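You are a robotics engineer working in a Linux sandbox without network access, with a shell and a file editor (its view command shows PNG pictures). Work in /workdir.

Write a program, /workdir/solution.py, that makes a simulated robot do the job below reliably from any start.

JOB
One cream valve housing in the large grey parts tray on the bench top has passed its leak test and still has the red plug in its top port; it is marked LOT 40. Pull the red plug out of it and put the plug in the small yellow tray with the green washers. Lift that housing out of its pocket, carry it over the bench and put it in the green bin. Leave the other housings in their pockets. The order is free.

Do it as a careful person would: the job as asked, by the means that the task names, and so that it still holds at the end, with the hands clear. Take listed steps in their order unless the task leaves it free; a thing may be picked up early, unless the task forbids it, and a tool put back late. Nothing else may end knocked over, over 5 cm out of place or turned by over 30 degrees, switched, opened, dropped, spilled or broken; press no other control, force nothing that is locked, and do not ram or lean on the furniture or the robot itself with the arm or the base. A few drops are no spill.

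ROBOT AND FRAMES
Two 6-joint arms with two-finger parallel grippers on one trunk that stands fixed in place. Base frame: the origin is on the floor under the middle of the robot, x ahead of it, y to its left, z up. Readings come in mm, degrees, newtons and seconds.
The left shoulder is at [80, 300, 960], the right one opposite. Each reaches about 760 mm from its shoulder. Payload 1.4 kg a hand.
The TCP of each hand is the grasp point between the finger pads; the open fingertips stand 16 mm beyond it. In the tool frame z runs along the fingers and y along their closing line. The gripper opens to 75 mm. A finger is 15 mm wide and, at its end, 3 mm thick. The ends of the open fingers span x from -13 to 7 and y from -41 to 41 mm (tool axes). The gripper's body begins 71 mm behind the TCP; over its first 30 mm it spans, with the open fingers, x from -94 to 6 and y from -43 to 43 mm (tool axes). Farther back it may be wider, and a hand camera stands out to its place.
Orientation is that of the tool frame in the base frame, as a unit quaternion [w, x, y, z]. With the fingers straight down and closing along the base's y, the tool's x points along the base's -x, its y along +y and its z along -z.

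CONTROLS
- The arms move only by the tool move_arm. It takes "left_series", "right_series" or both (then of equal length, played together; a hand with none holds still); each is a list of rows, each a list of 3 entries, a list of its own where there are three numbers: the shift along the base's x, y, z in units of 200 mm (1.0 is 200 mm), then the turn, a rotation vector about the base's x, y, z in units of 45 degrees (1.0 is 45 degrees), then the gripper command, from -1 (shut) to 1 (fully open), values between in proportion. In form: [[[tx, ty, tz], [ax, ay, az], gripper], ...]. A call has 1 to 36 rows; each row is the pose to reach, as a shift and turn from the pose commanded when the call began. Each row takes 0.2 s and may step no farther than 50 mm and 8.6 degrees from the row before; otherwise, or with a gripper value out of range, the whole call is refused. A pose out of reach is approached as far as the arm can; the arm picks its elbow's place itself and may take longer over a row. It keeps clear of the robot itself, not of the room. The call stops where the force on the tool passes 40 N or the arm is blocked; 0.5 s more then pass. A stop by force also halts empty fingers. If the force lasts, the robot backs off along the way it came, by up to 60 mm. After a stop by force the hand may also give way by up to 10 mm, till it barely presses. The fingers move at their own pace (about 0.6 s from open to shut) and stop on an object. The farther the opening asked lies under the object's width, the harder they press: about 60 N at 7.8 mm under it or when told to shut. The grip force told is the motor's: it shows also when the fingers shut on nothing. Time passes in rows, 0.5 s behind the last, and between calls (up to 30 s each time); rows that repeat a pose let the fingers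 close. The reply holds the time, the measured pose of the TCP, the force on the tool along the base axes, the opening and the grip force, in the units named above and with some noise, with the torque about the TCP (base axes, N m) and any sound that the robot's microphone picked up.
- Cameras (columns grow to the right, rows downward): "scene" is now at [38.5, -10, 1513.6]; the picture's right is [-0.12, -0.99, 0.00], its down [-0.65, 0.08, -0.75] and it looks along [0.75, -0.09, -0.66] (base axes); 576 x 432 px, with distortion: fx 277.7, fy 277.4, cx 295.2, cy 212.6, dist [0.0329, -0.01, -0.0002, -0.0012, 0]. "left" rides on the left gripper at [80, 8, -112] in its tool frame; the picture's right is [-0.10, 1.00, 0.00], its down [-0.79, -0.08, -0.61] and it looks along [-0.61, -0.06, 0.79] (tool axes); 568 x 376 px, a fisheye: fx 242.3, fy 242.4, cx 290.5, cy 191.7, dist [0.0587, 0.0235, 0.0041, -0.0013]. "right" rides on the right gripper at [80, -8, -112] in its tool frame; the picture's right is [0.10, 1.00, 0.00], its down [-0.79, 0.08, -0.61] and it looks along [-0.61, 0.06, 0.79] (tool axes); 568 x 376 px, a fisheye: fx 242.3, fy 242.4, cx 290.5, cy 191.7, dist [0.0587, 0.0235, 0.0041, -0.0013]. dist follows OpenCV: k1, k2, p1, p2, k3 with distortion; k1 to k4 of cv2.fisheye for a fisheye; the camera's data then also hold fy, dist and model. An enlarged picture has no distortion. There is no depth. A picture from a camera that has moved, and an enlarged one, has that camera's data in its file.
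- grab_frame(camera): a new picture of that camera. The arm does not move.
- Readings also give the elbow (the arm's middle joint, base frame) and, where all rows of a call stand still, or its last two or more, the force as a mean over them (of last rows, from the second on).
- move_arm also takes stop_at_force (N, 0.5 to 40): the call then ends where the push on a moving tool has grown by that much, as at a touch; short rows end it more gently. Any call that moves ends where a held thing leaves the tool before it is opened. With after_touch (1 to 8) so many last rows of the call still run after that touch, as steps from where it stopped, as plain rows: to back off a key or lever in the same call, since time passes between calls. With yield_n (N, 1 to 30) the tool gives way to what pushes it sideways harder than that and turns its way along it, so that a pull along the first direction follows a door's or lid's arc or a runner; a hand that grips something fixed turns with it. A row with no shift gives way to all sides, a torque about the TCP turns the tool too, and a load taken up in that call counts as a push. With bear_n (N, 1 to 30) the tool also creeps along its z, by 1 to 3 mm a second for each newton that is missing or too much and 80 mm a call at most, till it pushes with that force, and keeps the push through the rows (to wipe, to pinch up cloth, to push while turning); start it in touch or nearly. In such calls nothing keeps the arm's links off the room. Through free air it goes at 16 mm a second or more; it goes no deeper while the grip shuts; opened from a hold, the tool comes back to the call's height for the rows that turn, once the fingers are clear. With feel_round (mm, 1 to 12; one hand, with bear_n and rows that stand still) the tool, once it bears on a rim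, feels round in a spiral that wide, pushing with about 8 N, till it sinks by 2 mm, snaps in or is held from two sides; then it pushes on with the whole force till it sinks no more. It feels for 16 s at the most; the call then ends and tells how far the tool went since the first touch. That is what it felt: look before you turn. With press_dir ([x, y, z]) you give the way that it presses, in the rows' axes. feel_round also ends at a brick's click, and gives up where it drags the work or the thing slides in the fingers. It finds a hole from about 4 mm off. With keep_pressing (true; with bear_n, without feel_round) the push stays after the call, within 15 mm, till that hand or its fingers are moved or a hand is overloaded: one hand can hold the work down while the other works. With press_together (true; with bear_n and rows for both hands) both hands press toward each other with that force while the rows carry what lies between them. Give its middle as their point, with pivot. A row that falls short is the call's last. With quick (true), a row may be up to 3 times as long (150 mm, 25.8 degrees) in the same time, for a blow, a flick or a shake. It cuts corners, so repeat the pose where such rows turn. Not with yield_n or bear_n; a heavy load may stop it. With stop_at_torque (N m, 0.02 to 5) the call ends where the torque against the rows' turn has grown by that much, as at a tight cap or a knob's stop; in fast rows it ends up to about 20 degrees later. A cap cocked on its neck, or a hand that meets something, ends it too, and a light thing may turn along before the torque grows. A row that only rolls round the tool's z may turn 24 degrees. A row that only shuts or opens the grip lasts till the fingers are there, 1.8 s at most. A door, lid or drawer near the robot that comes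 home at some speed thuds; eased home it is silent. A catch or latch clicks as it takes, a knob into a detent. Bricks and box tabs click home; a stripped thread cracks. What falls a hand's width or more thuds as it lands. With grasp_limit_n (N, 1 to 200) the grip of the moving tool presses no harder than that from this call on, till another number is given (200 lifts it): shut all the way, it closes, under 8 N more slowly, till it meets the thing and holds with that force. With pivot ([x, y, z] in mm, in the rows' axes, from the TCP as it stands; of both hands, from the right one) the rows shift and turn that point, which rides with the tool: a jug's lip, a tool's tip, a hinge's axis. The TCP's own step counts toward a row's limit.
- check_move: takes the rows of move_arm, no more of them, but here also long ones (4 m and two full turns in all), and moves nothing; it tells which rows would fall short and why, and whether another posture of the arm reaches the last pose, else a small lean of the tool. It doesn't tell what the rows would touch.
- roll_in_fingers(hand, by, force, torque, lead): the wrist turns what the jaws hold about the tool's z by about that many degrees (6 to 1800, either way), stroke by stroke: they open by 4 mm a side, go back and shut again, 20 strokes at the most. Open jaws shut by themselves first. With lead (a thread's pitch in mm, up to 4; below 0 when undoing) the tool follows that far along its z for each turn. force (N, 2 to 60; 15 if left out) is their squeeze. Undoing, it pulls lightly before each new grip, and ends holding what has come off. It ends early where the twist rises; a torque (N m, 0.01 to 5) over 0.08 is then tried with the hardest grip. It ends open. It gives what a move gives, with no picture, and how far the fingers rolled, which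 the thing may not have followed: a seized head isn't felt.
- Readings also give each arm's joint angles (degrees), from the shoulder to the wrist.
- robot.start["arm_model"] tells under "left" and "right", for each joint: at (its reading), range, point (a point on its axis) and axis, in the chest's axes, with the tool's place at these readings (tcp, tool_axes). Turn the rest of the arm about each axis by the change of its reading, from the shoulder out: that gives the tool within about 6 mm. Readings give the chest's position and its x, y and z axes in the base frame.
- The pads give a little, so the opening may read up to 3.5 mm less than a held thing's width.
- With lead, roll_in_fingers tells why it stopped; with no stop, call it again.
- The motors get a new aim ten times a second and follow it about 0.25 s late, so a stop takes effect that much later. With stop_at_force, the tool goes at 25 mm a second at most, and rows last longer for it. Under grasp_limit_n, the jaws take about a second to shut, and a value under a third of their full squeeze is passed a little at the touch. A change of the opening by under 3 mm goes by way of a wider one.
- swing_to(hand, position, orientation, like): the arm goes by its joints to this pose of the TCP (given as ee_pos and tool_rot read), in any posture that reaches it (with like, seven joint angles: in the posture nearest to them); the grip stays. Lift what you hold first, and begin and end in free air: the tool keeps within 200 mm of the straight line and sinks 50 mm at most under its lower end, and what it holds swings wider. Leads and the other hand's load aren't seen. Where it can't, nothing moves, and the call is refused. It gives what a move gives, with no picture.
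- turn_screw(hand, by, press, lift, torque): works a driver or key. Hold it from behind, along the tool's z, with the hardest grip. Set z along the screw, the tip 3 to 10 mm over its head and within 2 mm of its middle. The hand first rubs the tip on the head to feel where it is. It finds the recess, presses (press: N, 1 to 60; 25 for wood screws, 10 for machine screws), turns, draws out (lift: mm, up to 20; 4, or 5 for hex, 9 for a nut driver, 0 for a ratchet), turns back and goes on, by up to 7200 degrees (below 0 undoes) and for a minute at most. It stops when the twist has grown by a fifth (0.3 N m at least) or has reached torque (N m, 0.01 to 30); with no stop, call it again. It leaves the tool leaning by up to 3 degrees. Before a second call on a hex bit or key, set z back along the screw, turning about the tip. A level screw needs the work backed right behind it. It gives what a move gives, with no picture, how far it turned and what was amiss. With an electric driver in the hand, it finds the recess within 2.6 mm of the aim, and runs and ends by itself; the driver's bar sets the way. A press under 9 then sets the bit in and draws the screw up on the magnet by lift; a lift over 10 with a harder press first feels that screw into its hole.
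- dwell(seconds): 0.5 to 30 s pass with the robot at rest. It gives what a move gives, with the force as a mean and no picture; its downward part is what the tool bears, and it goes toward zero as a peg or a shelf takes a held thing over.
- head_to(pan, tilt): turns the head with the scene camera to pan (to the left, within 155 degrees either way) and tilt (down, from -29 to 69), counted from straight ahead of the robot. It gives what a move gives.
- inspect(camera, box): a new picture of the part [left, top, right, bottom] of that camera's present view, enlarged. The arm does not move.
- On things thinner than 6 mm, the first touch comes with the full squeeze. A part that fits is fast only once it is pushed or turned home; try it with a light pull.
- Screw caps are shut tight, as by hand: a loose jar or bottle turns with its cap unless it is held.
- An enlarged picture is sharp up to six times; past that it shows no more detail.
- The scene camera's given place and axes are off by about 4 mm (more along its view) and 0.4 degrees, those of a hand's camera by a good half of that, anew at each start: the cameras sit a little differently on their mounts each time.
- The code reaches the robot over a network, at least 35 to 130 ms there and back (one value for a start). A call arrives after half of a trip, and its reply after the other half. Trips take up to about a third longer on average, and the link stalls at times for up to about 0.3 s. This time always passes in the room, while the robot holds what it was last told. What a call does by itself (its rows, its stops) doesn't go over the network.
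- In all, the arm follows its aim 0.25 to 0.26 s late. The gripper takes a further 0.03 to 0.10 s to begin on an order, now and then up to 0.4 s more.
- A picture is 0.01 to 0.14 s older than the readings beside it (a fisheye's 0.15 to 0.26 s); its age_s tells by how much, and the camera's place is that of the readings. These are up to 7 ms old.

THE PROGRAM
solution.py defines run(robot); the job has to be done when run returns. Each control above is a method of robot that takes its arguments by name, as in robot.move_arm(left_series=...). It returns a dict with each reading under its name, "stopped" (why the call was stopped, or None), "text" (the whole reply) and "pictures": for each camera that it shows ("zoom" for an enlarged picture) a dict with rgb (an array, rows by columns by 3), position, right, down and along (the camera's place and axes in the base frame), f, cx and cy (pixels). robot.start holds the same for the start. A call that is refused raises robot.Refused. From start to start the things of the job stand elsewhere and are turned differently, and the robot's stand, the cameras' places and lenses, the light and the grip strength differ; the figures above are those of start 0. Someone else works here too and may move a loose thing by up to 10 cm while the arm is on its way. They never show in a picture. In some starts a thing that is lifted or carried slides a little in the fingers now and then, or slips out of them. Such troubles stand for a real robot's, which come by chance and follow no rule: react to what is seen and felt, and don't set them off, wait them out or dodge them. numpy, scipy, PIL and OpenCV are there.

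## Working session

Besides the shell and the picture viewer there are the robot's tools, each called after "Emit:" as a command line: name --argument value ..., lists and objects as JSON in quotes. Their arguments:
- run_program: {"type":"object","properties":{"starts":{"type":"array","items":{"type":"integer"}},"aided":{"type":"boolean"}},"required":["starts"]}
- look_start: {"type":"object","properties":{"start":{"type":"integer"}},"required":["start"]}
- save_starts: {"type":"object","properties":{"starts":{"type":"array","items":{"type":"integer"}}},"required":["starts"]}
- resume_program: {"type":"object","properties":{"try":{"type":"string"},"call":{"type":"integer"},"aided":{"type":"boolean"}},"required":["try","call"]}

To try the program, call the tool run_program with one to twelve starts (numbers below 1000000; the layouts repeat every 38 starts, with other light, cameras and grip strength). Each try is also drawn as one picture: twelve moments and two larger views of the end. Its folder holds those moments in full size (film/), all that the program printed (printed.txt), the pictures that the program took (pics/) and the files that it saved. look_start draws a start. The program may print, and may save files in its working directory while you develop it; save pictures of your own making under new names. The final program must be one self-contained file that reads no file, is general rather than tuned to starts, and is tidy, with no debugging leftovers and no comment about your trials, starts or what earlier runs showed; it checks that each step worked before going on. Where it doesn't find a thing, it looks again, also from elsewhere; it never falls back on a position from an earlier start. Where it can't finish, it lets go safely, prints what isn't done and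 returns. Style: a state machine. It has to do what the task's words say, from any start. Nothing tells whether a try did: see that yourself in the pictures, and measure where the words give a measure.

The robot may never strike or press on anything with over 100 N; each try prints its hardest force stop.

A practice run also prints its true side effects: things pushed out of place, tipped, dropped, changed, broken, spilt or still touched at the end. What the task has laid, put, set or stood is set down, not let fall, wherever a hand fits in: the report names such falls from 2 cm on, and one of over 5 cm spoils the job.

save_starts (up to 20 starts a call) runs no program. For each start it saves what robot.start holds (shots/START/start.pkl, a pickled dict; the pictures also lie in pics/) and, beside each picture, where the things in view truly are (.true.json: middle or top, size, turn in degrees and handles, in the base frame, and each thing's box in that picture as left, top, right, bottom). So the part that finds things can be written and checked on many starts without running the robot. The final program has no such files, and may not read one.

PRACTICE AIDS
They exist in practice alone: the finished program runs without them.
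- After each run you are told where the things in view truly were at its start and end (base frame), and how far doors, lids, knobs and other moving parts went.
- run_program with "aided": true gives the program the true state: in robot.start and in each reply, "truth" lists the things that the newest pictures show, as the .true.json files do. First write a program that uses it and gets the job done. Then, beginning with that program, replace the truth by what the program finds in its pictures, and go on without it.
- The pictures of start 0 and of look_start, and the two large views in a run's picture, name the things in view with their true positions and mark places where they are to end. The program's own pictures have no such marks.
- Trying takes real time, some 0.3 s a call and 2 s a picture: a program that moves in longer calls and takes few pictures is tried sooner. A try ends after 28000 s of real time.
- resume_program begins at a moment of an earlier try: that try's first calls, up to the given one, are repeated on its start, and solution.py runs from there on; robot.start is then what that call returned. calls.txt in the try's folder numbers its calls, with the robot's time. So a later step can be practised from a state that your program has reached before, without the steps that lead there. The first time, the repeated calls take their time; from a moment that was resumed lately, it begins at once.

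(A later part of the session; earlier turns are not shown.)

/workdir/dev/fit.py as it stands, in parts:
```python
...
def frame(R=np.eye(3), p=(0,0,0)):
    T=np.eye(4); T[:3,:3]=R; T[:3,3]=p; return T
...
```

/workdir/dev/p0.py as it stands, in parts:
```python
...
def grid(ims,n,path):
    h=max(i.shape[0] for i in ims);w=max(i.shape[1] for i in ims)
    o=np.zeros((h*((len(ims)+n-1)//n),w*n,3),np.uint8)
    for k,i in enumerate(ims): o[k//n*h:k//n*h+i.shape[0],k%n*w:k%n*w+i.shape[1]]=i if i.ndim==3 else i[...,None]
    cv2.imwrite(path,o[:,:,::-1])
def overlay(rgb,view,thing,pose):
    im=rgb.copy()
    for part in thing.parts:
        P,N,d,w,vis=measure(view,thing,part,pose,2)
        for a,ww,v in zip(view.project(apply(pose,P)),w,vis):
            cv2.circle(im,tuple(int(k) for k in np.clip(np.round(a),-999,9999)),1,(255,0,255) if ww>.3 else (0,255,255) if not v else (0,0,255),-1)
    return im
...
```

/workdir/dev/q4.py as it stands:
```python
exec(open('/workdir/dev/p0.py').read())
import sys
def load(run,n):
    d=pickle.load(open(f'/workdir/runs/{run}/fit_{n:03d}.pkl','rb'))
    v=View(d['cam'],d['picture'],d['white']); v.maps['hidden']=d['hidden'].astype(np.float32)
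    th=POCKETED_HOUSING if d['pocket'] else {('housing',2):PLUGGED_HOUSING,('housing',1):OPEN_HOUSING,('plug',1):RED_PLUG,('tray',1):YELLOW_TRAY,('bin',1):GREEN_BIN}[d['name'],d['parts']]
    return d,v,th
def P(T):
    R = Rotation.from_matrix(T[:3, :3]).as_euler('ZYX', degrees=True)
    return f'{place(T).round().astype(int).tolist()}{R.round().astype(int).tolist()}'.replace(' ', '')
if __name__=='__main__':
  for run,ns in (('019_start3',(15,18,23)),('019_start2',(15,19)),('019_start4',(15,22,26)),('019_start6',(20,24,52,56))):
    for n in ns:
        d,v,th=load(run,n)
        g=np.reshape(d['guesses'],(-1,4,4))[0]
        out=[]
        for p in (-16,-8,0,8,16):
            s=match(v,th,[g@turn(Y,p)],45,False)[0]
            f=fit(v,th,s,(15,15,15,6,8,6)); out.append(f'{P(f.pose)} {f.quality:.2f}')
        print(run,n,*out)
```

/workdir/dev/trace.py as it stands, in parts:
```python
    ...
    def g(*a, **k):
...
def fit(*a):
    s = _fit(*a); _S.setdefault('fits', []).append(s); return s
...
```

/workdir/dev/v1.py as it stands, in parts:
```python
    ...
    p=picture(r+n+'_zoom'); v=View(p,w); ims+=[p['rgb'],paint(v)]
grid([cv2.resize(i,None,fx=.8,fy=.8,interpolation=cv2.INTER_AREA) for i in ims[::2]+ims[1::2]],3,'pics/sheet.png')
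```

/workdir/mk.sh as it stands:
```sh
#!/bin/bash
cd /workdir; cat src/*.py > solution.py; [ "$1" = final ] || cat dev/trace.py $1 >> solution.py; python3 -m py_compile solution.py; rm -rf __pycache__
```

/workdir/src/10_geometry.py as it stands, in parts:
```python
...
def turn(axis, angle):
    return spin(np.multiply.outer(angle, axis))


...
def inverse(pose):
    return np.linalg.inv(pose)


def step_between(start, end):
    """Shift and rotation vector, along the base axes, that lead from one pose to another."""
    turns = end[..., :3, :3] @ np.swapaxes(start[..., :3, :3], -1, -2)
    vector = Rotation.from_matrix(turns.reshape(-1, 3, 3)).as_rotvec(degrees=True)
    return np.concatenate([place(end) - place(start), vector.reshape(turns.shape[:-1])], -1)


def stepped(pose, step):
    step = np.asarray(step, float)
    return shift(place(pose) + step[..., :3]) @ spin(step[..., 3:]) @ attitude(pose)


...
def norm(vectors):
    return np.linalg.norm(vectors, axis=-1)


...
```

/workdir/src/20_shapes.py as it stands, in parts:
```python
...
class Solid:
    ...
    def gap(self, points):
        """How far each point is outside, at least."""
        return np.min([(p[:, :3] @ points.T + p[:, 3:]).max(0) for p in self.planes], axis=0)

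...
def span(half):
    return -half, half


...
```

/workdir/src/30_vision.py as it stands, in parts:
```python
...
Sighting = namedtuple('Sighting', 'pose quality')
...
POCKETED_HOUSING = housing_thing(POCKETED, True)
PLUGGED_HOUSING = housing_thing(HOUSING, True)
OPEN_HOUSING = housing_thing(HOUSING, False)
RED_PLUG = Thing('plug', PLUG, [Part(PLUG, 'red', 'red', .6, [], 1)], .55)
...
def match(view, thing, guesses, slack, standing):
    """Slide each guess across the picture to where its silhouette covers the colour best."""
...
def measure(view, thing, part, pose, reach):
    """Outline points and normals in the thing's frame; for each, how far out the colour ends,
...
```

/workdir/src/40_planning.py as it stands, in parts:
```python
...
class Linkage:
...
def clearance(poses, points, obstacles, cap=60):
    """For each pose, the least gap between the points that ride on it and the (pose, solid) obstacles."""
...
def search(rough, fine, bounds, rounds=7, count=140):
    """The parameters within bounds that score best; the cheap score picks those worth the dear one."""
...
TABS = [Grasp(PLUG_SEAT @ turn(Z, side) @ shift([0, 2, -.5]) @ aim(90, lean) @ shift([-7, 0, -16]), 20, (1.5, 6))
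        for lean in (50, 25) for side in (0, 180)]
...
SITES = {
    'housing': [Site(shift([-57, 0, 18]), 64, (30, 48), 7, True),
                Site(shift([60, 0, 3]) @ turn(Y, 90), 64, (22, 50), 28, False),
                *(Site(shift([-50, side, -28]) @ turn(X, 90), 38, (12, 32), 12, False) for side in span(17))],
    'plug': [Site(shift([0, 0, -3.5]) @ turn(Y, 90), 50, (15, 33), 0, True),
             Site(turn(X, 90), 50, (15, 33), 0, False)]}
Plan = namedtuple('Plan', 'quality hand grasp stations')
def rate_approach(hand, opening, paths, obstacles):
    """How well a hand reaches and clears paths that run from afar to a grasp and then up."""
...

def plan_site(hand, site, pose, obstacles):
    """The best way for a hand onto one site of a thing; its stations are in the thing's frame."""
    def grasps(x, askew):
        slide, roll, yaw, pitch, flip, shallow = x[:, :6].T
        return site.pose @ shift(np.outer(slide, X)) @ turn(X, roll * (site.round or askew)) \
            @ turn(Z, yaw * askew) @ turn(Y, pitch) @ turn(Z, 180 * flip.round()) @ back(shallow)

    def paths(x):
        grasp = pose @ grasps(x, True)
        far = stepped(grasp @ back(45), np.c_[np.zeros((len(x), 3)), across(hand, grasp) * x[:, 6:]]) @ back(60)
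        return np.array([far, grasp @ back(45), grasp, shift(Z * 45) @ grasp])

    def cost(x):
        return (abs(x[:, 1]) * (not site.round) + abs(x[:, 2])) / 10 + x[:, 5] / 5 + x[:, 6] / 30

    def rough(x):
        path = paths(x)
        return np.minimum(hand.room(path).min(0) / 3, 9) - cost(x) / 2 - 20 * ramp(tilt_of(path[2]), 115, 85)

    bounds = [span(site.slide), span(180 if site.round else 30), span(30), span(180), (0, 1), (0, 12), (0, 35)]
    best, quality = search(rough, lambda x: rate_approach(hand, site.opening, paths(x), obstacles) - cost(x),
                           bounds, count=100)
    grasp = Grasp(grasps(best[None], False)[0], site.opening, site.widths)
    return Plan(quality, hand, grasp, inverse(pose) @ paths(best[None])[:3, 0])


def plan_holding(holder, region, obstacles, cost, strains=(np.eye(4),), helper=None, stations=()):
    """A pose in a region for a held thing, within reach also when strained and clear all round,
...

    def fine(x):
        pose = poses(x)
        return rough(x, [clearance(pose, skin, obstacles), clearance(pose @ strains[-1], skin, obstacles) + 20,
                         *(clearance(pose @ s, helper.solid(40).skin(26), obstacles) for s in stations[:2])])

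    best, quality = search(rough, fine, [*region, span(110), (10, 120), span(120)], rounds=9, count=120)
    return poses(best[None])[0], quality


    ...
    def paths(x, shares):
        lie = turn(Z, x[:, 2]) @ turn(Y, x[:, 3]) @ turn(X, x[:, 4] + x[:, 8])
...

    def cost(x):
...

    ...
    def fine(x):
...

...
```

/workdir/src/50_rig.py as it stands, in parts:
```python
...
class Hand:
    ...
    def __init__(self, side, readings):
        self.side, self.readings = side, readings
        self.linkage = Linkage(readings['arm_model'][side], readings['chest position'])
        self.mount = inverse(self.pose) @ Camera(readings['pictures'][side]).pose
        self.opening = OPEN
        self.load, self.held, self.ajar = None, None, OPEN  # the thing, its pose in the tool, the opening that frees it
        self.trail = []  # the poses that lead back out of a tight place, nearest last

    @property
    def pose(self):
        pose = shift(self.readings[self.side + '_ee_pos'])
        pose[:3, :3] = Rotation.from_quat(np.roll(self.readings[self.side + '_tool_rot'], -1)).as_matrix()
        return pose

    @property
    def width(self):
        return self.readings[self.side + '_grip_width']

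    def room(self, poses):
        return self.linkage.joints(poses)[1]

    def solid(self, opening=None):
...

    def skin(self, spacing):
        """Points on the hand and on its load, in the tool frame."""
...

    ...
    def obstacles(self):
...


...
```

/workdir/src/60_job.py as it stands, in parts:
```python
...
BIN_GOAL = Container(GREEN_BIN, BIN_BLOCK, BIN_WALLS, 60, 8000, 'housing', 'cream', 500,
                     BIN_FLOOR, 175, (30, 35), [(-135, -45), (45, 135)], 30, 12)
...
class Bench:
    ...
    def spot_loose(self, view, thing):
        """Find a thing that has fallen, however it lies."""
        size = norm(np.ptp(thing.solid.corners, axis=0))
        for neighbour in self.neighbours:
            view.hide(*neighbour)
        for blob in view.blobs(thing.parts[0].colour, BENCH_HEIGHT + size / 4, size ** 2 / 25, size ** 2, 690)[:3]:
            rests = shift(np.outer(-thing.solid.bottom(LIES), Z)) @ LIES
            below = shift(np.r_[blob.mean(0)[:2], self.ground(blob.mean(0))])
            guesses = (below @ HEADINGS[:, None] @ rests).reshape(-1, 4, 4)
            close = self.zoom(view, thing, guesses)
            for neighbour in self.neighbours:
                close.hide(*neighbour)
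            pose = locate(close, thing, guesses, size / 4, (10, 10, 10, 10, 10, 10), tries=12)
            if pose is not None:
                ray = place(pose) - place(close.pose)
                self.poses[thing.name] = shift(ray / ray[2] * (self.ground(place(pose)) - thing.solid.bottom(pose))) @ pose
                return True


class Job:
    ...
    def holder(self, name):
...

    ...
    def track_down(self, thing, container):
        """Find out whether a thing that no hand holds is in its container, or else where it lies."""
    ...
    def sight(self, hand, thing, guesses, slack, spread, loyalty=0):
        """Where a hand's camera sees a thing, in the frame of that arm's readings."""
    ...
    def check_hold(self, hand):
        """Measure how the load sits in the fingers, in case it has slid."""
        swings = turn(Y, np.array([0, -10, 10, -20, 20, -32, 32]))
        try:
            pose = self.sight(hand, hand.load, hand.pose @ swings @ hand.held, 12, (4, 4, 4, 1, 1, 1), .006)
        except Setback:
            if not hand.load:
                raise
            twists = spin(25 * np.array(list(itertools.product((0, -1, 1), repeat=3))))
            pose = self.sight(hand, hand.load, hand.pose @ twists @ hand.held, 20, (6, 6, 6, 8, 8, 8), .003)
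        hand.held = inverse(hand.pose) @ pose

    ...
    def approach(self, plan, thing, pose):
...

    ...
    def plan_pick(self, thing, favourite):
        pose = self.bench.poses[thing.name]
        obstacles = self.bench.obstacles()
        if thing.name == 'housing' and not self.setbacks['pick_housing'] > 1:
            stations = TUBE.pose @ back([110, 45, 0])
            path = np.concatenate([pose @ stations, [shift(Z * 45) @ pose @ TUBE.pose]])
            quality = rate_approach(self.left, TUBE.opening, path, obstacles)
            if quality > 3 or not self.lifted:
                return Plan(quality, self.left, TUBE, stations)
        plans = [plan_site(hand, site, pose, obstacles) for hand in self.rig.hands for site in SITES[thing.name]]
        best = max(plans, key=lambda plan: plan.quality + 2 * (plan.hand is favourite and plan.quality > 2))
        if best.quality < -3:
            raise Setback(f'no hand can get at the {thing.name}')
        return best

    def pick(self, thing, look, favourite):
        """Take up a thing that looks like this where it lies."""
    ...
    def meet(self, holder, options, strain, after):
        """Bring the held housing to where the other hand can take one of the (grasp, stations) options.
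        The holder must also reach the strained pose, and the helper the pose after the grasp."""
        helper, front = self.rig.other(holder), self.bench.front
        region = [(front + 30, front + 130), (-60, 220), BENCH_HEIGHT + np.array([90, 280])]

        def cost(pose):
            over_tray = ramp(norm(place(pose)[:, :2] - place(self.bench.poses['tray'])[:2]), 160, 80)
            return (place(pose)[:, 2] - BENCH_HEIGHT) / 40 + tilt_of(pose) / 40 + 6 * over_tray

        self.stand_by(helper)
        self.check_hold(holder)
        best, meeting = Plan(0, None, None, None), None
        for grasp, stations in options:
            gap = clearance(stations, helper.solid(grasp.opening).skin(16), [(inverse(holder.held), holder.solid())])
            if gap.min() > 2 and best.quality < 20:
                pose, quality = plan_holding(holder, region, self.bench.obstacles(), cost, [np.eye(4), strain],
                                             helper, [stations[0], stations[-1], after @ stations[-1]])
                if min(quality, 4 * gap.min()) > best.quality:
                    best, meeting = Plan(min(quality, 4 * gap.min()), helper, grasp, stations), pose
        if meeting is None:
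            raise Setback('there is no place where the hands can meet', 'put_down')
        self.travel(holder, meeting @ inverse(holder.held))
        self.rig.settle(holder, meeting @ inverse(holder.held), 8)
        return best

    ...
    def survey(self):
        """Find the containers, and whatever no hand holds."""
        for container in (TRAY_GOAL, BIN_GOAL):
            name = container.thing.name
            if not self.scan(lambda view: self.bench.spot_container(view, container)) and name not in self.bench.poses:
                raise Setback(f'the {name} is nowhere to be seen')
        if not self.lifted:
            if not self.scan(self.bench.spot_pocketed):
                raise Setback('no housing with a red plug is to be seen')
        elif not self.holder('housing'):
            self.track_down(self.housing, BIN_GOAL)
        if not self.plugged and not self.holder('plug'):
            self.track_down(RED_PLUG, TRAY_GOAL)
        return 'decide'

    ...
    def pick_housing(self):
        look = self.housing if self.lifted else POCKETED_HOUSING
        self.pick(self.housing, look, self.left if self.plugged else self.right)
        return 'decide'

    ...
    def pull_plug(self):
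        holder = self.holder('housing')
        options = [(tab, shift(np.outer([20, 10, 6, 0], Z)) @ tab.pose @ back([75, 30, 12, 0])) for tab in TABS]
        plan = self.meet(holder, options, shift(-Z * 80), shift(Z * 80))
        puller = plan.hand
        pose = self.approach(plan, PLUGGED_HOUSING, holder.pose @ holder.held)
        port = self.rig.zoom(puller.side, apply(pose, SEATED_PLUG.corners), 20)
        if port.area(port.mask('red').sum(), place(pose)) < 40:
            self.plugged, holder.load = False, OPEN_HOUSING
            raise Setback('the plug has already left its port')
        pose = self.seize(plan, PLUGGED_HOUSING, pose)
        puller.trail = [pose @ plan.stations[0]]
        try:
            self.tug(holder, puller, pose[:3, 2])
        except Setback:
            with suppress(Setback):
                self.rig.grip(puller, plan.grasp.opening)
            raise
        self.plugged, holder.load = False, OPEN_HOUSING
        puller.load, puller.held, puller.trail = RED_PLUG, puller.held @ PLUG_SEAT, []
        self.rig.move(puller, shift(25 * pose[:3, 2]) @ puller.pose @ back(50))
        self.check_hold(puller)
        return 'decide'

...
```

```bash
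cd /workdir; grep -v "see scene [tb]" runs/020_start3/trace.txt | cut -c1-190 | head -75; echo; grep -v "see scene [tb]" runs/020_start9/trace.txt | cut -c1-190 | head -52
```

```text
  0    0.0 STATE begin
  2    2.7 STATE survey
  3    5.1   travel left [290,490,1130][-165,50,-180] [2, 0, -2, 0, 1, 0]
  4    7.3   travel right [290,-490,1130][165,50,180] [0, 0, -1, 0, 0, 0]
 11    8.4   see scene housing OK [470,159,962][0,0,0] [0.97, 0.72, 0.97] 0.97 d [-1, 0, 2, 0, 0, 0] ([476.0, 163.0, 960.0], 0.0, 0)
 11    8.4 STATE pick_housing
 11    8.4   pick left 9.0 [-54,0,17][180,68,180] 75
 12   11.7   travel left [315,160,1021][180,68,-180] [0, -1, 7, 0, -1, 0]
 15   12.8   see left housing OK [472,165,942][0,5,1] [0.46, 0.83, 0.68, 0.82] 0.84 d [2, 6, -20, 1, 5, 1] ([476.0, 163.0, 960.0], 0.0, 0)
 19   16.8   see left housing OK [476,162,943][-3,6,0] [0.7, 0.54, 0.68, 0.71] 0.73 d [4, -2, 1, 0, 1, -3] ([476.0, 163.0, 960.0], 0.0, 0)
 28   24.8   settle left [-0.8  0.9 -1.4 -0.   0.4 -0. ] room 96
 29   26.0   grip left 0 37.5 [423,165,964][177,62,179]
 32   29.0   see left housing OK [476,163,1021][-3,-2,0] [0.5, 0.82, 0.64, 0.3] 0.82 d [5, 0, 14, -1, -10, 0] ([474.0, 162.0, 1024.0], 0.0, 2)
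 32   29.0   held left [-55,0,13][179,58,179] 37.5
 32   29.0 STATE pull_plug
 34   30.4   see left housing OK [476,163,1021][-2,-2,0] [0.5, 0.81, 0.79, 0.28] 0.81 d [0, 0, 0, -1, 0, 0] ([474.0, 162.0, 1025.0], 0.0, 3)
 34   30.4   held left [-55,0,13][178,58,178] 37.5
 34   30.4 SETBACK in meet there is no place where the hands can meet
 34   30.4 STATE put_down
 35   33.0   travel left [393,214,1039][-167,58,178] [3, -1, 11, 0, -1, 0]
 54   47.8   lowered 69.1 of 111.17405868415187
 55   49.0   grip left 75 74.3 [397,214,978][-165,60,180]
 56   50.4 STATE survey
 57   52.9   travel left [290,490,1130][-165,50,-180] [2, 1, 2, 0, 0, 0]
 63   52.9   stowed? housing False
 64   52.9   see scene housing FAIL [426,-26,962][-9,51,-174] [0.15, 0.31, 0.25, 0.18] 0.31 d [-22, -25, 10, -154, 16, 73]
 65   52.9   see scene housing OK [432,220,978][18,-10,0] [0.98, 0.78, 0.51, 0.8] 0.98 d [-4, 6, 4, 1, -10, 18] ([439.0, 225.0, 973.0], 18.0, 11)
 65   52.9   loose? housing [436,223,972][18,-10,0]
 65   52.9 STATE pick_housing
 65   52.9   pick left 8.6 [60,0,17][-179,16,180] 64
 66   63.0   travel left [439,226,1091][-159,32,-176] [-2, 1, 2, -1, 0, -1]
 68   64.0   see left housing OK [434,224,968][19,-7,0] [0.96, 0.97, 0.96, 0.96] 0.97 d [-2, 1, -4, -1, 3, 1] ([439.0, 225.0, 973.0], 18.0, 11)
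 71   67.1   see left housing OK [437,227,971][19,-7,0] [0.96, 0.96, 0.96, 0.96] 0.96 d [3, 3, 3, 0, 0, 0] ([439.0, 225.0, 973.0], 18.0, 11)
 80   75.2   settle left [-0.8  0.6  0.2 -0.   0.2  0.1] room 59
 81   76.4   grip left 0 35.7 [491,245,996][-160,23,-180]
 84   79.2   see left housing OK [438,226,1046][20,-7,-1] [0.97, 0.83, 0.79, 0.53] 0.97 d [1, 1, 1, 0, 0, 0] ([438.0, 226.0, 1047.0], 20.0, 11)
 84   79.2   held left [58,0,17][-180,16,180] 35.7
 84   79.2 STATE pull_plug
 86   80.6   see left housing OK [438,226,1046][20,-7,-1] [0.96, 0.82, 0.8, 0.54] 0.96 d [0, 0, 0, 0, 0, 0] ([438.0, 226.0, 1047.0], 20.0, 11)
 86   80.6   held left [58,0,17][-180,16,180] 35.7
 86   80.6 SETBACK in meet there is no place where the hands can meet
 86   80.6 STATE put_down
104   95.2   lowered 73.7 of 120.30837678526154
105   96.3   grip left 64 63.7 [490,246,999][-160,24,-179]
106   97.7 STATE survey
107  100.0   travel left [290,490,1130][-165,50,-180] [2, 1, -3, 0, 0, 1]
113  100.0   stowed? housing False
114  100.0   see scene housing FAIL [429,-15,960][-32,48,168] [0.16, 0.22, 0.21, 0.21] 0.32 d [-19, -14, 8, -157, 38, 74]
115  100.0   see scene housing OK [365,-706,967][-1,1,-50] [0.17, 0.17, 0.17, 0.08] 0.6 d [9, -4, 15, -50, 1, 0]
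115  100.0   loose? housing [372,-723,954][-1,1,-50]
115  100.0 STATE pick_housing
115  100.0   pick right 8.7 [60,0,14][-180,6,180] 64
116  110.1   travel right [421,-630,1025][-176,7,-125] [-1, 2, 2, 0, -1, 0]
119  111.1   see right housing FAIL [354,-712,936][-2,-1,-47] [0.06, 0.08, 0.1, 0.13] 0.13 d [-19, 11, -17, 2, -2, -1]
121  112.6   see right housing FAIL [316,-715,934][6,-4,-48] [0.14, 0.18, 0.18, 0.23] 0.23 d [-57, 9, -19, 2, -4, 7]
121  112.6 SETBACK in pick_housing the right camera does not find the housing
121  112.6 STATE recover
121  112.6 STATE survey
122  115.6   travel right [290,-490,1130][165,50,180] [5, -6, 0, -1, 0, 0]
128  115.6   stowed? housing False
129  115.6   see scene housing FAIL [439,-23,968][173,-48,-7] [0.14, 0.21, 0.24, 0.16] 0.31 d [-9, -23, 17, 68, -14, 156]
130  115.6   see scene housing OK [369,-705,967][-1,1,-50] [0.16, 0.16, 0.1, 0.16] 0.61 d [12, -3, 16, -50, 1, 0]
130  115.6   loose? housing [377,-723,954][-1,1,-50]
130  115.6 STATE pick_housing
130  115.6   pick right 8.7 [60,0,23][-180,13,180] 64
131  125.1   travel right [413,-624,1028][-170,12,-122] [-4, 4, 7, 1, -1, 0]
134  126.9   see right housing FAIL [350,-736,963][5,9,-51] [0.1, 0.22, 0.08, 0.12] 0.22 d [-27, -13, 9, -2, 8, 6]
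136  128.3   see right housing FAIL [316,-760,998][6,-2,-51] [0.11, 0.11, 0.12, 0.09] 0.15 d [-61, -36, 45, -1, -2, 7]
136  128.3 SETBACK in pick_housing the right camera does not find the housing
136  128.3 STATE recover
136  128.3 STATE survey
137  131.3   travel right [290,-490,1130][165,50,180] [4, -6, -4, -1, 0, 0]
143  131.3   stowed? housing False
144  131.3   see scene housing FAIL [439,-23,968][173,-48,-7] [0.14, 0.2, 0.25, 0.18] 0.32 d [-9, -23, 17, 68, -14, 156]
145  131.3   see scene housing OK [428,221,978][20,-10,0] [0.75, 0.52, 0.98, 0.95] 0.98 d [-4, 6, 4, 2, -10, 19] ([435.0, 226.0, 973.0], 20.0, 11)

  0    0.0 STATE begin
  2    1.7 STATE survey
  3    3.9   travel left [290,490,1130][-165,50,-180] [-3, -1, -6, -1, 1, 0]
  4    6.0   travel right [290,-490,1130][165,50,180] [2, 0, 1, 0, 1, 0]
 11    7.2   see scene housing OK [474,153,962][-1,0,0] [0.96, 0.7, 0.96] 0.96 d [-1, 0, 2, 0, 0, -1] ([476.0, 163.0, 960.0], 0.0, 0)
 11    7.2 STATE pick_housing
 11    7.2   pick left 9.0 [-54,0,17][180,68,180] 75
 12   10.6   travel left [319,155,1021][-180,68,-179] [0, 1, 4, 1, -1, 0]
 15   11.7   see left housing OK [471,171,960][2,2,4] [0.6, 0.8, 0.43, 0.78] 0.8 d [-3, 18, -2, 4, 1, 2] ([476.0, 163.0, 960.0], 0.0, 0)
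 19   15.4   see left housing OK [471,166,956][-1,3,4] [0.53, 0.71, 0.67, 0.72] 0.76 d [0, -5, -4, 0, 2, -3] ([476.0, 163.0, 960.0], 0.0, 0)
 22   18.9   settle left [ 0.8  0.1 -0.1  0.   0.1  0.1] room 93
 23   20.1   grip left 0 37.8 [419,166,976][171,64,171]
 26   23.1   see left housing OK [472,168,1030][-2,-4,4] [0.8, 0.5, 0.72, 0.47] 0.8 d [2, 0, 10, -1, -10, -1] ([474.0, 164.0, 1023.0], -2.0, 3)
 26   23.1   held left [-52,-1,16][179,58,179] 37.8
 26   23.1 STATE pull_plug
 28   24.5   see left housing OK [472,168,1030][-2,-4,4] [0.51, 0.78, 0.25, 0.75] 0.78 d [0, 0, 0, 0, 0, 0] ([474.0, 164.0, 1023.0], -2.0, 3)
 28   24.5   held left [-52,-2,16][178,58,178] 37.8
 28   24.5 SETBACK in meet there is no place where the hands can meet
 28   24.5 STATE put_down
 29   27.1   travel left [398,196,1042][-168,58,178] [3, -3, 9, 0, -1, 0]
 56   47.7   lowered 71.5 of 108.93589205149658
 57   48.9   grip left 75 75.2 [407,194,953][-164,62,-178]
 58   50.5 STATE survey
 59   53.0   travel left [290,490,1130][-165,50,-180] [0, -1, 4, 0, 0, 1]
 65   53.0   stowed? housing False
 66   53.0   see scene housing OK [441,-12,962][2,49,172] [0.4, 0.2, 0.27, 0.28] 0.55 d [-20, 19, 10, 156, 7, -71]
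 66   53.0   loose? housing [425,-12,983][2,49,172]
 66   53.0 STATE pick_housing
 66   53.0   pick left 7.2 [-66,0,19][4,-76,177] 64
 67   61.3   travel left [281,-21,1079][-163,55,-168] [-1, 2, -1, 0, 1, -1]
 69   62.4   see left housing FAIL [412,-16,947][13,48,178] [0.13, 0.17, 0.09, 0.1] 0.17 d [-14, -4, -35, 4, 0, 7]
 71   63.8   see left housing FAIL [426,76,1074][1,57,172] [0.26, 0.25, 0.01, 0.24] 0.28 d [1, 88, 92, 0, 8, -1]
 71   63.8 SETBACK in pick_housing the left camera does not find the housing
 71   63.8 STATE recover
 71   63.8 STATE survey
 72   67.6   travel left [290,490,1130][-165,50,-180] [2, -2, 0, 0, 0, 1]
 78   67.6   stowed? housing False
 79   67.6   see scene housing FAIL [426,-25,956][18,48,-179] [0.4, 0.27, 0.18, 0.43] 0.43 d [-35, 6, 5, 157, 24, -70]
 80   67.6   see scene housing OK [483,184,976][8,-7,4] [0.69, 0.98, 0.98, 0.55] 0.98 d [1, 5, 3, 5, -6, 8] ([487.0, 194.0, 971.0], 8.0, 9)
 80   67.6   loose? housing [485,184,974][8,-7,4]
 80   67.6 STATE pick_housing
 80   67.6   pick left 5.2 [-54,0,17][180,68,180] 75
 81   73.7   travel left [325,158,1014][173,74,164] [0, 0, 1, 1, 0, -1]
 83   74.7   see left housing OK [477,200,971][9,-6,9] [0.55, 0.69, 0.82, 0.83] 0.84 d [-8, 15, -4, 4, 1, 2] ([487.0, 194.0, 971.0], 8.0, 9)
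 86   77.7   see left housing OK [475,201,966][11,-5,5] [0.51, 0.61, 0.64, 0.68] 0.68 d [-1, 1, -5, -4, 0, 1] ([487.0, 194.0, 971.0], 8.0, 9)
 88   80.3   settle left [ 0.5  0.1  0.  -0.2 -0.  -0.2] room 81
 89   81.7   grip left 0 37.5 [422,188,978][176,72,164]
 92   84.7   see left housing OK [480,202,1043][9,-13,7] [0.61, 0.44, 0.68, 0.26] 0.68 d [5, 2, 12, 2, -10, -1] ([485.0, 197.0, 1036.0], 8.0, 8)
 92   84.7   held left [-58,-2,16][-179,58,-179] 37.5
 92   84.7 STATE pull_plug
 94   86.0   see left housing OK [482,203,1034][10,-4,8] [0.81, 0.71, 0.48, 0.45] 0.81 d [3, 2, -9, -1, 9, 1] ([485.0, 197.0, 1036.0], 8.0, 8)
 94   86.0   held left [-62,-2,16][-177,67,-177] 37.5
```

```bash
cd /workdir && cat > dev/q7.py <<'E'
__name__='x'; exec(open('/workdir/dev/q4.py').read())
ims=[]
for run,n in (('020_start3',32),('020_start9',26)):
    d,v,th=load(run,n); g=np.reshape(d['guesses'],(-1,4,4))
    for k in (0,1,2):
        f=fit(v,th,match(v,th,[g[k]],12,False)[0],(4,4,4,1,1,1)); print(P(g[k]),P(f.pose),round(f.quality,2))
        im=overlay(d['picture']['rgb'],v,th,f.pose); cv2.putText(im,f'{P(f.pose)} {f.quality:.2f}',(5,20),0,.7,(255,255,0),2)
        ims.append(cv2.resize(im,None,fx=520/im.shape[1],fy=520/im.shape[1],interpolation=cv2.INTER_AREA))
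grid(ims,3,'pics/sheet.png')
E
python3 dev/q7.py
```

```text
[472,163,1007][-3,8,1] [470,165,1014][-3,7,1] 0.64
[475,163,1017][-3,-2,1] [476,163,1021][-3,-2,0] 0.82
[467,164,999][-3,18,1] [468,166,1003][-3,18,1] 0.33
[470,167,1020][-1,6,5] [472,168,1020][-2,5,4] 0.72
[473,166,1029][-2,-4,5] [472,167,1030][-2,-4,4] 0.82
[466,168,1011][-1,16,5] [467,171,1009][0,16,5] 0.47
```

View /workdir/pics/sheet.png

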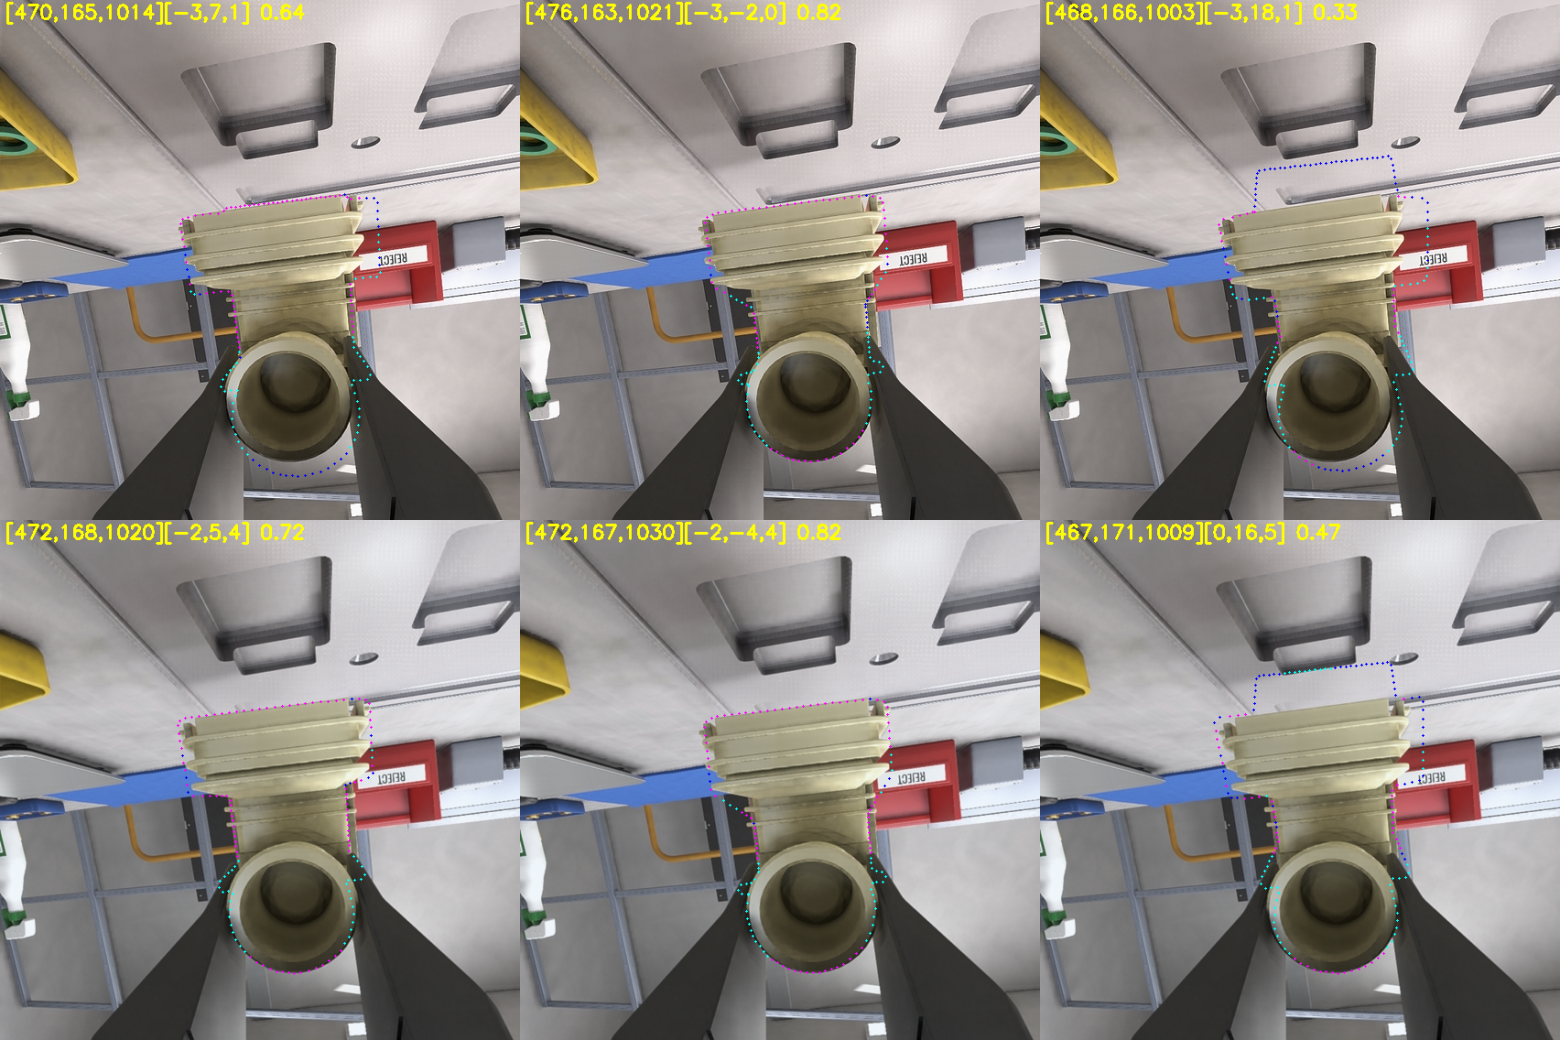

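```bash
cd /workdir && nproc && cat > dev/q8.py <<'E'
__name__='x'; exec(open('/workdir/dev/q4.py').read())
from multiprocessing import Pool
cv2.setNumThreads(1)
def fit2(view, thing, expected, spread, reaches, cap, soft):
    pose, stiffness = expected, 1 / np.asarray(spread, float) ** 2
    for reach in reaches:
        found = [measure(view, thing, part, pose, reach) for part in thing.parts]
        points, normals, offsets, clearness, visible = (np.concatenate(column) for column in zip(*found))
        slopes = np.c_[normals, np.radians(np.cross(points, normals))]
        drift, step, noise = step_between(inverse(pose) @ expected, np.eye(4)), np.zeros(6), max(reach / soft, .5)
        for _ in range(4):
            trust = clearness / (1 + ((offsets - slopes @ step) / noise) ** 2) / min(3 * noise,cap) ** 2
            step = np.linalg.solve(slopes.T @ (slopes * trust[:, None]) + np.diag(stiffness), slopes.T @ (trust * offsets) - stiffness * drift)
        pose = pose @ stepped(np.eye(4), step)
    agreeing = (clearness > .3) & (abs(offsets - slopes @ step) < 2)
    return Sighting(pose, agreeing.sum() / max((visible | agreeing).sum(), .4 * len(visible), 1))
R0=(10,7,5,4,3,2,2); R1=(10,10,8,6,5,4,3,2,2)
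VAR=[(R0,99,4),(R0,3,4),(R0,1.5,4),(R1,3,4),(R1,3,3),(R1,1.5,3),(R1,2,2)]
def one(f):
    run,n=f.split('/')[-2],int(f[-7:-4]); d,v,th=load(run,n)
    if d['q']<th.least_quality or d['cam']=='scene': return
    a,k=d['args']; g=np.reshape(d['guesses'],(-1,4,4))[0]
    s=match(v,th,[g],a[0],False)[0]
    fs=[fit2(v,th,s,a[1],*var) for var in VAR]
    kind=d['cam'][0]+' '+d['name']+str(d['parts'])+('P' if d['pocket'] else '')+(' held' if a[1][0]==4 else '')
    return kind,[x.quality for x in fs],[norm(step_between(x.pose,d['pose'])[3:]) for x in fs],[norm(step_between(x.pose,g)[3:]) for x in fs]
fs=sorted(glob.glob('/workdir/runs/019*/fit_*.pkl')+glob.glob('/workdir/runs/020*/fit_*.pkl'))
import __main__; __main__.one=one; one.__module__='__main__'
res=[r for r in Pool(4).map(one,fs) if r]
np.set_printoptions(precision=2)
for kind in sorted({r[0] for r in res}):
    q=np.array([r[1] for r in res if r[0]==kind]); t=np.array([r[3] for r in res if r[0]==kind])
    print(f'{kind:18s}',len(q),'mean',q.mean(0),'p10',np.percentile(q,10,axis=0),'turn90',np.percentile(t,90,axis=0).round(0))
E
OMP_NUM_THREADS=1 OPENBLAS_NUM_THREADS=1 python3 dev/q8.py
```

```text
2
l housing1 held    8 mean [0.8  0.8  0.81 0.8  0.8  0.81 0.81] p10 [0.71 0.71 0.74 0.71 0.74 0.73 0.74] turn90 [1. 1. 1. 1. 1. 1. 1.]
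l housing2         12 mean [0.87 0.87 0.87 0.87 0.87 0.87 0.87] p10 [0.63 0.64 0.63 0.64 0.67 0.64 0.67] turn90 [3. 3. 3. 3. 3. 3. 3.]
l housing2 held    34 mean [0.8  0.8  0.81 0.8  0.81 0.82 0.82] p10 [0.71 0.71 0.72 0.71 0.71 0.72 0.73] turn90 [1. 1. 1. 1. 1. 1. 1.]
l housing2P        23 mean [0.73 0.72 0.7  0.71 0.71 0.69 0.72] p10 [0.63 0.63 0.57 0.57 0.57 0.55 0.58] turn90 [4. 4. 5. 5. 4. 6. 6.]
r bin1             32 mean [0.94 0.94 0.94 0.94 0.94 0.94 0.95] p10 [0.85 0.85 0.86 0.85 0.86 0.86 0.86] turn90 [3. 3. 3. 3. 3. 3. 3.]
r housing1         27 mean [0.75 0.75 0.76 0.75 0.75 0.75 0.75] p10 [0.65 0.66 0.66 0.66 0.65 0.66 0.66] turn90 [6. 6. 6. 6. 7. 8. 9.]
r housing1 held    16 mean [0.77 0.78 0.8  0.78 0.79 0.81 0.82] p10 [0.63 0.63 0.76 0.64 0.64 0.76 0.76] turn90 [1. 1. 1. 1. 1. 1. 1.]
r housing2         27 mean [0.64 0.64 0.64 0.64 0.64 0.64 0.64] p10 [0.6 0.6 0.6 0.6 0.6 0.6 0.6] turn90 [5. 5. 5. 5. 5. 6. 6.]
r plug1 held       16 mean [0.69 0.7  0.73 0.7  0.7  0.76 0.74] p10 [0.58 0.58 0.61 0.58 0.58 0.61 0.58] turn90 [1. 1. 1. 1. 1. 1. 1.]
r tray1            32 mean [1. 1. 1. 1. 1. 1. 1.] p10 [0.99 0.99 0.99 0.99 0.99 0.99 0.99] turn90 [4. 4. 4. 4. 4. 4. 4.]
```

```bash
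cd /workdir && cat > dev/ed.py <<'E'
def sub(f,a,b,n=1):
    f='/workdir/'+f; s=open(f).read(); assert s.count(a)==n,(f,a,s.count(a)); open(f,'w').write(s.replace(a,b))
G,S,V,P,R,J=('src/'+n+'.py' for n in '10_geometry 20_shapes 30_vision 40_planning 50_rig 60_job'.split())
E
python3 - <<'E'
exec(open('/workdir/dev/ed.py').read())
sub(V,"OPEN_HOUSING = housing_thing","ANY_HOUSING = housing_thing")
sub(P,'''def plan_site(hand, site, pose, obstacles):
    """The best way for a hand onto one site of a thing; its stations are in the thing's frame."""
''','''def plan_site(hand, site, pose, obstacles, partners):
    """The best way for a hand onto one site of a thing. It leaves room for one of the partners, if there
    are any: places that the other hand will need. They and the stations are in the thing's frame."""
''')
sub(P,'''    bounds = [span(site.slide), span(180 if site.round else 30), span(30), span(180), (0, 1), (0, 12), (0, 35)]
    best, quality = search(rough, lambda x: rate_approach(hand, site.opening, paths(x), obstacles) - cost(x),
                           bounds, count=100)
''','''    def fine(x):
        rooms = [clearance(grasps(x, False), hand.solid(site.widths[1]).skin(16), [partner], 20) for partner in partners]
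        rating = rate_approach(hand, site.opening, paths(x), obstacles)
        return np.minimum(rating, np.max(rooms or [20], axis=0) / 2 + 4) - cost(x)

    bounds = [span(site.slide), span(180 if site.round else 30), span(30), span(180), (0, 1), (0, 12), (0, 35)]
    best, quality = search(rough, fine, bounds, count=100)
''')
sub(J,'''        """Find a thing that has fallen, however it lies."""
''','''        """Find a thing that has fallen, however it lies. So many poses are tried that the fit has to be close."""
        thing = thing._replace(least_quality=.78)
''')
sub(J,'''    @property
    def housing(self):
        return PLUGGED_HOUSING if self.plugged else OPEN_HOUSING

''','')
sub(J,'''        swings = turn(Y, np.array([0, -10, 10, -20, 20, -32, 32]))
        try:
            pose = self.sight(hand, hand.load, hand.pose @ swings @ hand.held, 12, (4, 4, 4, 1, 1, 1), .006)''','''        swings = turn(Y, np.array([0, 12, -20, 24, -36, 36]))
        try:
            pose = self.sight(hand, hand.load, hand.pose @ swings @ hand.held, 12, (6, 6, 6, 1, 2, 1), .011)''')
sub(J,'''        plans = [plan_site(hand, site, pose, obstacles) for hand in self.rig.hands for site in SITES[thing.name]]
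''','''        pullers = [(tab.pose, self.right.solid(tab.opening)) for tab in TABS[:2] if self.plugged]
        plans = [plan_site(hand, site, pose, obstacles, pullers) for hand in self.rig.hands for site in SITES[thing.name]]
''')
sub(J,'''            if gap.min() > 2 and best.quality < 20:
                pose, quality = plan_holding(holder, region, self.bench.obstacles(), cost, [np.eye(4), strain],
                                             helper, [stations[0], stations[-1], after @ stations[-1]])
                if min(quality, 4 * gap.min()) > best.quality:
                    best, meeting = Plan(min(quality, 4 * gap.min()), helper, grasp, stations), pose
''','''            leeway = 2 * gap.min() + 12
            if best.quality < min(leeway, 20):
                pose, quality = plan_holding(holder, region, self.bench.obstacles(), cost, [np.eye(4), strain],
                                             helper, [stations[0], stations[-1], after @ stations[-1]])
                if min(quality, leeway) > best.quality:
                    best, meeting = Plan(min(quality, leeway), helper, grasp, stations), pose
''')
sub(J,"self.track_down(self.housing, BIN_GOAL)","self.track_down(ANY_HOUSING, BIN_GOAL)")
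sub(J,'''        look = self.housing if self.lifted else POCKETED_HOUSING
        self.pick(self.housing, look, self.left if self.plugged else self.right)''','''        look = ANY_HOUSING if self.lifted else POCKETED_HOUSING
        self.pick(ANY_HOUSING, look, self.left if self.plugged else self.right)''')
sub(J,"pose = self.approach(plan, PLUGGED_HOUSING, holder.pose @ holder.held)","pose = self.approach(plan, ANY_HOUSING, holder.pose @ holder.held)")
sub(J,'''            self.plugged, holder.load = False, OPEN_HOUSING
            raise''','''            self.plugged = False
            raise''')
sub(J,'''        self.plugged, holder.load = False, OPEN_HOUSING
''','''        self.plugged = False
''')
sub(J,"OPEN_HOUSING","ANY_HOUSING",3)
sub('dev/q4.py',"OPEN_HOUSING","ANY_HOUSING")
E
./mk.sh; cat > dev/brief.sh <<'E'
#!/bin/bash
# compact view of a run: ./dev/brief.sh 021
for d in /workdir/runs/$1_start*; do echo "== $(basename $d)"; grep -E "SETBACK|MOVED|FAIL|held|meet|descent|lowered|pick |loose|grip .* 0 |TEXT" $d/trace.txt | grep -v "heard: pop" | sed -E 's/^ *([0-9]+) +[0-9.]+ +/\1 /; s/ \[[0-9,-]+\]\[[0-9,-]+\]$//' | cut -c1-${2:-70} | tr '\n' '|'; echo; done
E
chmod +x dev/brief.sh; dev/brief.sh 020 | tail -8
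```

```text
== 020_start12
11 pick left 9.0 [-54,0,17][180,68,180] 75|25 grip left 0 37.4|28 held left [-57,0,14][178,68,178] 37.4|30 held left [-57,0,14][176,68,176] 37.4|31 meet right 44.9|46 grip right 0 2.8|60 held right [-1,-9,14][-90,61,180] 3.1|61 descent 19.1|64 held right [-2,-9,12][-91,71,179] 3.1|66 descent 17.6|84 lowered 7.0 of 8|97 held left [-56,0,14][175,68,175] 37.6|98 meet right 46.1|114 grip right 0 31.5|119 held right [59,-3,34][0,30,179] 31.5|119 descent 17.6|123 held right [63,-4,40][0,31,179] 31.5|125 descent 20.8|144 lowered 9.8 of 20|
== 020_start13
11 pick left 8.9 [-54,0,17][180,68,180] 75|24 grip left 0 37.6|27 held left [-56,0,18][179,68,179] 37.7|29 held left [-57,0,18][178,69,179] 37.7|30 meet right 44.9|53 grip right 0 3.1|65 held right [0,-9,13][-90,61,180] 3.0|66 descent 19.2|69 held right [0,-8,14][-90,51,180] 3.0|71 descent 20.0|87 lowered 6.0 of 8|100 held left [-57,1,18][178,69,179] 37.6|101 meet right 45.1|113 grip right 0 31.5|118 held right [57,1,34][0,30,179] 31.5|118 descent 19.2|121 held right [57,0,35][0,30,179] 31.5|123 descent 21.7|141 lowered 2.7 of 20|
== 020_start3
11 pick left 9.0 [-54,0,17][180,68,180] 75|29 grip left 0 37.5|32 held left [-55,0,13][179,58,179] 37.5|34 held left [-55,0,13][178,58,178] 37.5|34 SETBACK in meet there is no place where the hands can meet|54 lowered 69.1 of 111.17405868415187|64 see scene housing FAIL [426,-26,962][-9,51,-174] [0.15, 0.31, 0.25,|65 loose? housing|65 pick left 8.6 [60,0,17][-179,16,180] 64|81 grip left 0 35.7|84 held left [58,0,17][-180,16,180] 35.7|86 held left [58,0,17][-180,16,180] 35.7|86 SETBACK in meet there is no place where the hands can meet|104 lowered 73.7 of 120.30837678526154|114 see scene housing FAIL [429,-15,960][-32,48,168] [0.16, 0.22, 0.21|115 loose? housing|115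 pick right 8.7 [60,0,14][-180,6,180] 64|119 see right housing FAIL [354,-712,936][-2,-1,-47] [0.06, 0.08, 0.1,|121 see right housing FAIL [316,-715,934][6,-4,-48] [0.14, 0.18, 0.18,|121 SETBACK in pick_housing the right camera does not find the housing|129 see scene housing FAIL [439,-23,968][173,-48,-7] [0.14, 0.21, 0.24|130 loose? housing|130 pick right 8.7 [60,0,23][-180,13,180] 64|134 see right housing FAIL [350,-736,963][5,9,-51] [0.1, 0.22, 0.08, 0|136 see right housing FAIL [316,-760,998][6,-2,-51] [0.11, 0.11, 0.12,|136 SETBACK in pick_housing the right camera does not find the housing|144 see scene housing FAIL [439,-23,968][173,-48,-7] [0.14, 0.2, 0.25,|145 loose? housing|145 pick left 8.6 [60,0,22][-180,26,-179] 64|154 grip left 0 35.8|157 held left [59,0,20][180,27,-180] 35.8|159 held left [59,0,20][180,27,-180] 35.8|159 SETBACK in meet there is no place where the hands can meet|177 lowered 71.0 of 118.05640539476667|187 see scene housing FAIL [440,-23,968][172,-48,-6] [0.16, 0.21, 0.24|188 loose? housing|188 pick left 8.5 [60,0,25][180,23,180] 64|202 grip left 0 35.6|205 held left [58,0,25][179,23,180] 35.6|207 held left [58,-1,25][179,23,180] 35.6|207 SETBACK in meet there is no place where the hands can meet|227 lowered 81.2 of 125.92059399154255|237 see scene housing FAIL [426,-26,961][-8,51,-174] [0.16, 0.22, 0.21|238 loose? housing|238 pick left 8.8 [60,0,24][180,19,179] 64|247 grip left 0 35.4|250 held left [57,-1,24][180,19,180] 35.4|252 held left [57,-1,24][179,19,179] 35.4|252 SETBACK in meet there is no place where the hands can meet|271 lowered 76.7 of 121.74450423518681|
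== 020_start9
11 pick left 9.0 [-54,0,17][180,68,180] 75|23 grip left 0 37.8|26 held left [-52,-1,16][179,58,179] 37.8|28 held left [-52,-2,16][178,58,178] 37.8|28 SETBACK in meet there is no place where the hands can meet|56 lowered 71.5 of 108.93589205149658|66 loose? housing|66 pick left 7.2 [-66,0,19][4,-76,177] 64|69 see left housing FAIL [412,-16,947][13,48,178] [0.13, 0.17, 0.09, 0|71 see left housing FAIL [426,76,1074][1,57,172] [0.26, 0.25, 0.01, 0.|71 SETBACK in pick_housing the left camera does not find the housing|79 see scene housing FAIL [426,-25,956][18,48,-179] [0.4, 0.27, 0.18, |80 loose? housing|80 pick left 5.2 [-54,0,17][180,68,180] 75|89 grip left 0 37.5|92 held left [-58,-2,16][-179,58,-179] 37.5|94 held left [-62,-2,16][-177,67,-177] 37.5|95 meet right 44.8|113 grip right 0 2.9|126 held right [-2,-8,15][-90,60,180] 2.9|127 descent 21.0|130 held right [-2,-7,16][-90,50,180] 2.9|132 descent 21.3|146 lowered 8.7 of 8|159 held left [-56,0,17][-178,57,-178] 37.6|160 meet right 45.7|184 grip right 0 31.3|189 held right [60,-1,34][0,30,180] 31.3|189 descent 20.0|193 held right [62,0,40][0,30,180] 31.3|195 descent 22.5|217 lowered 11.5 of 20|
```

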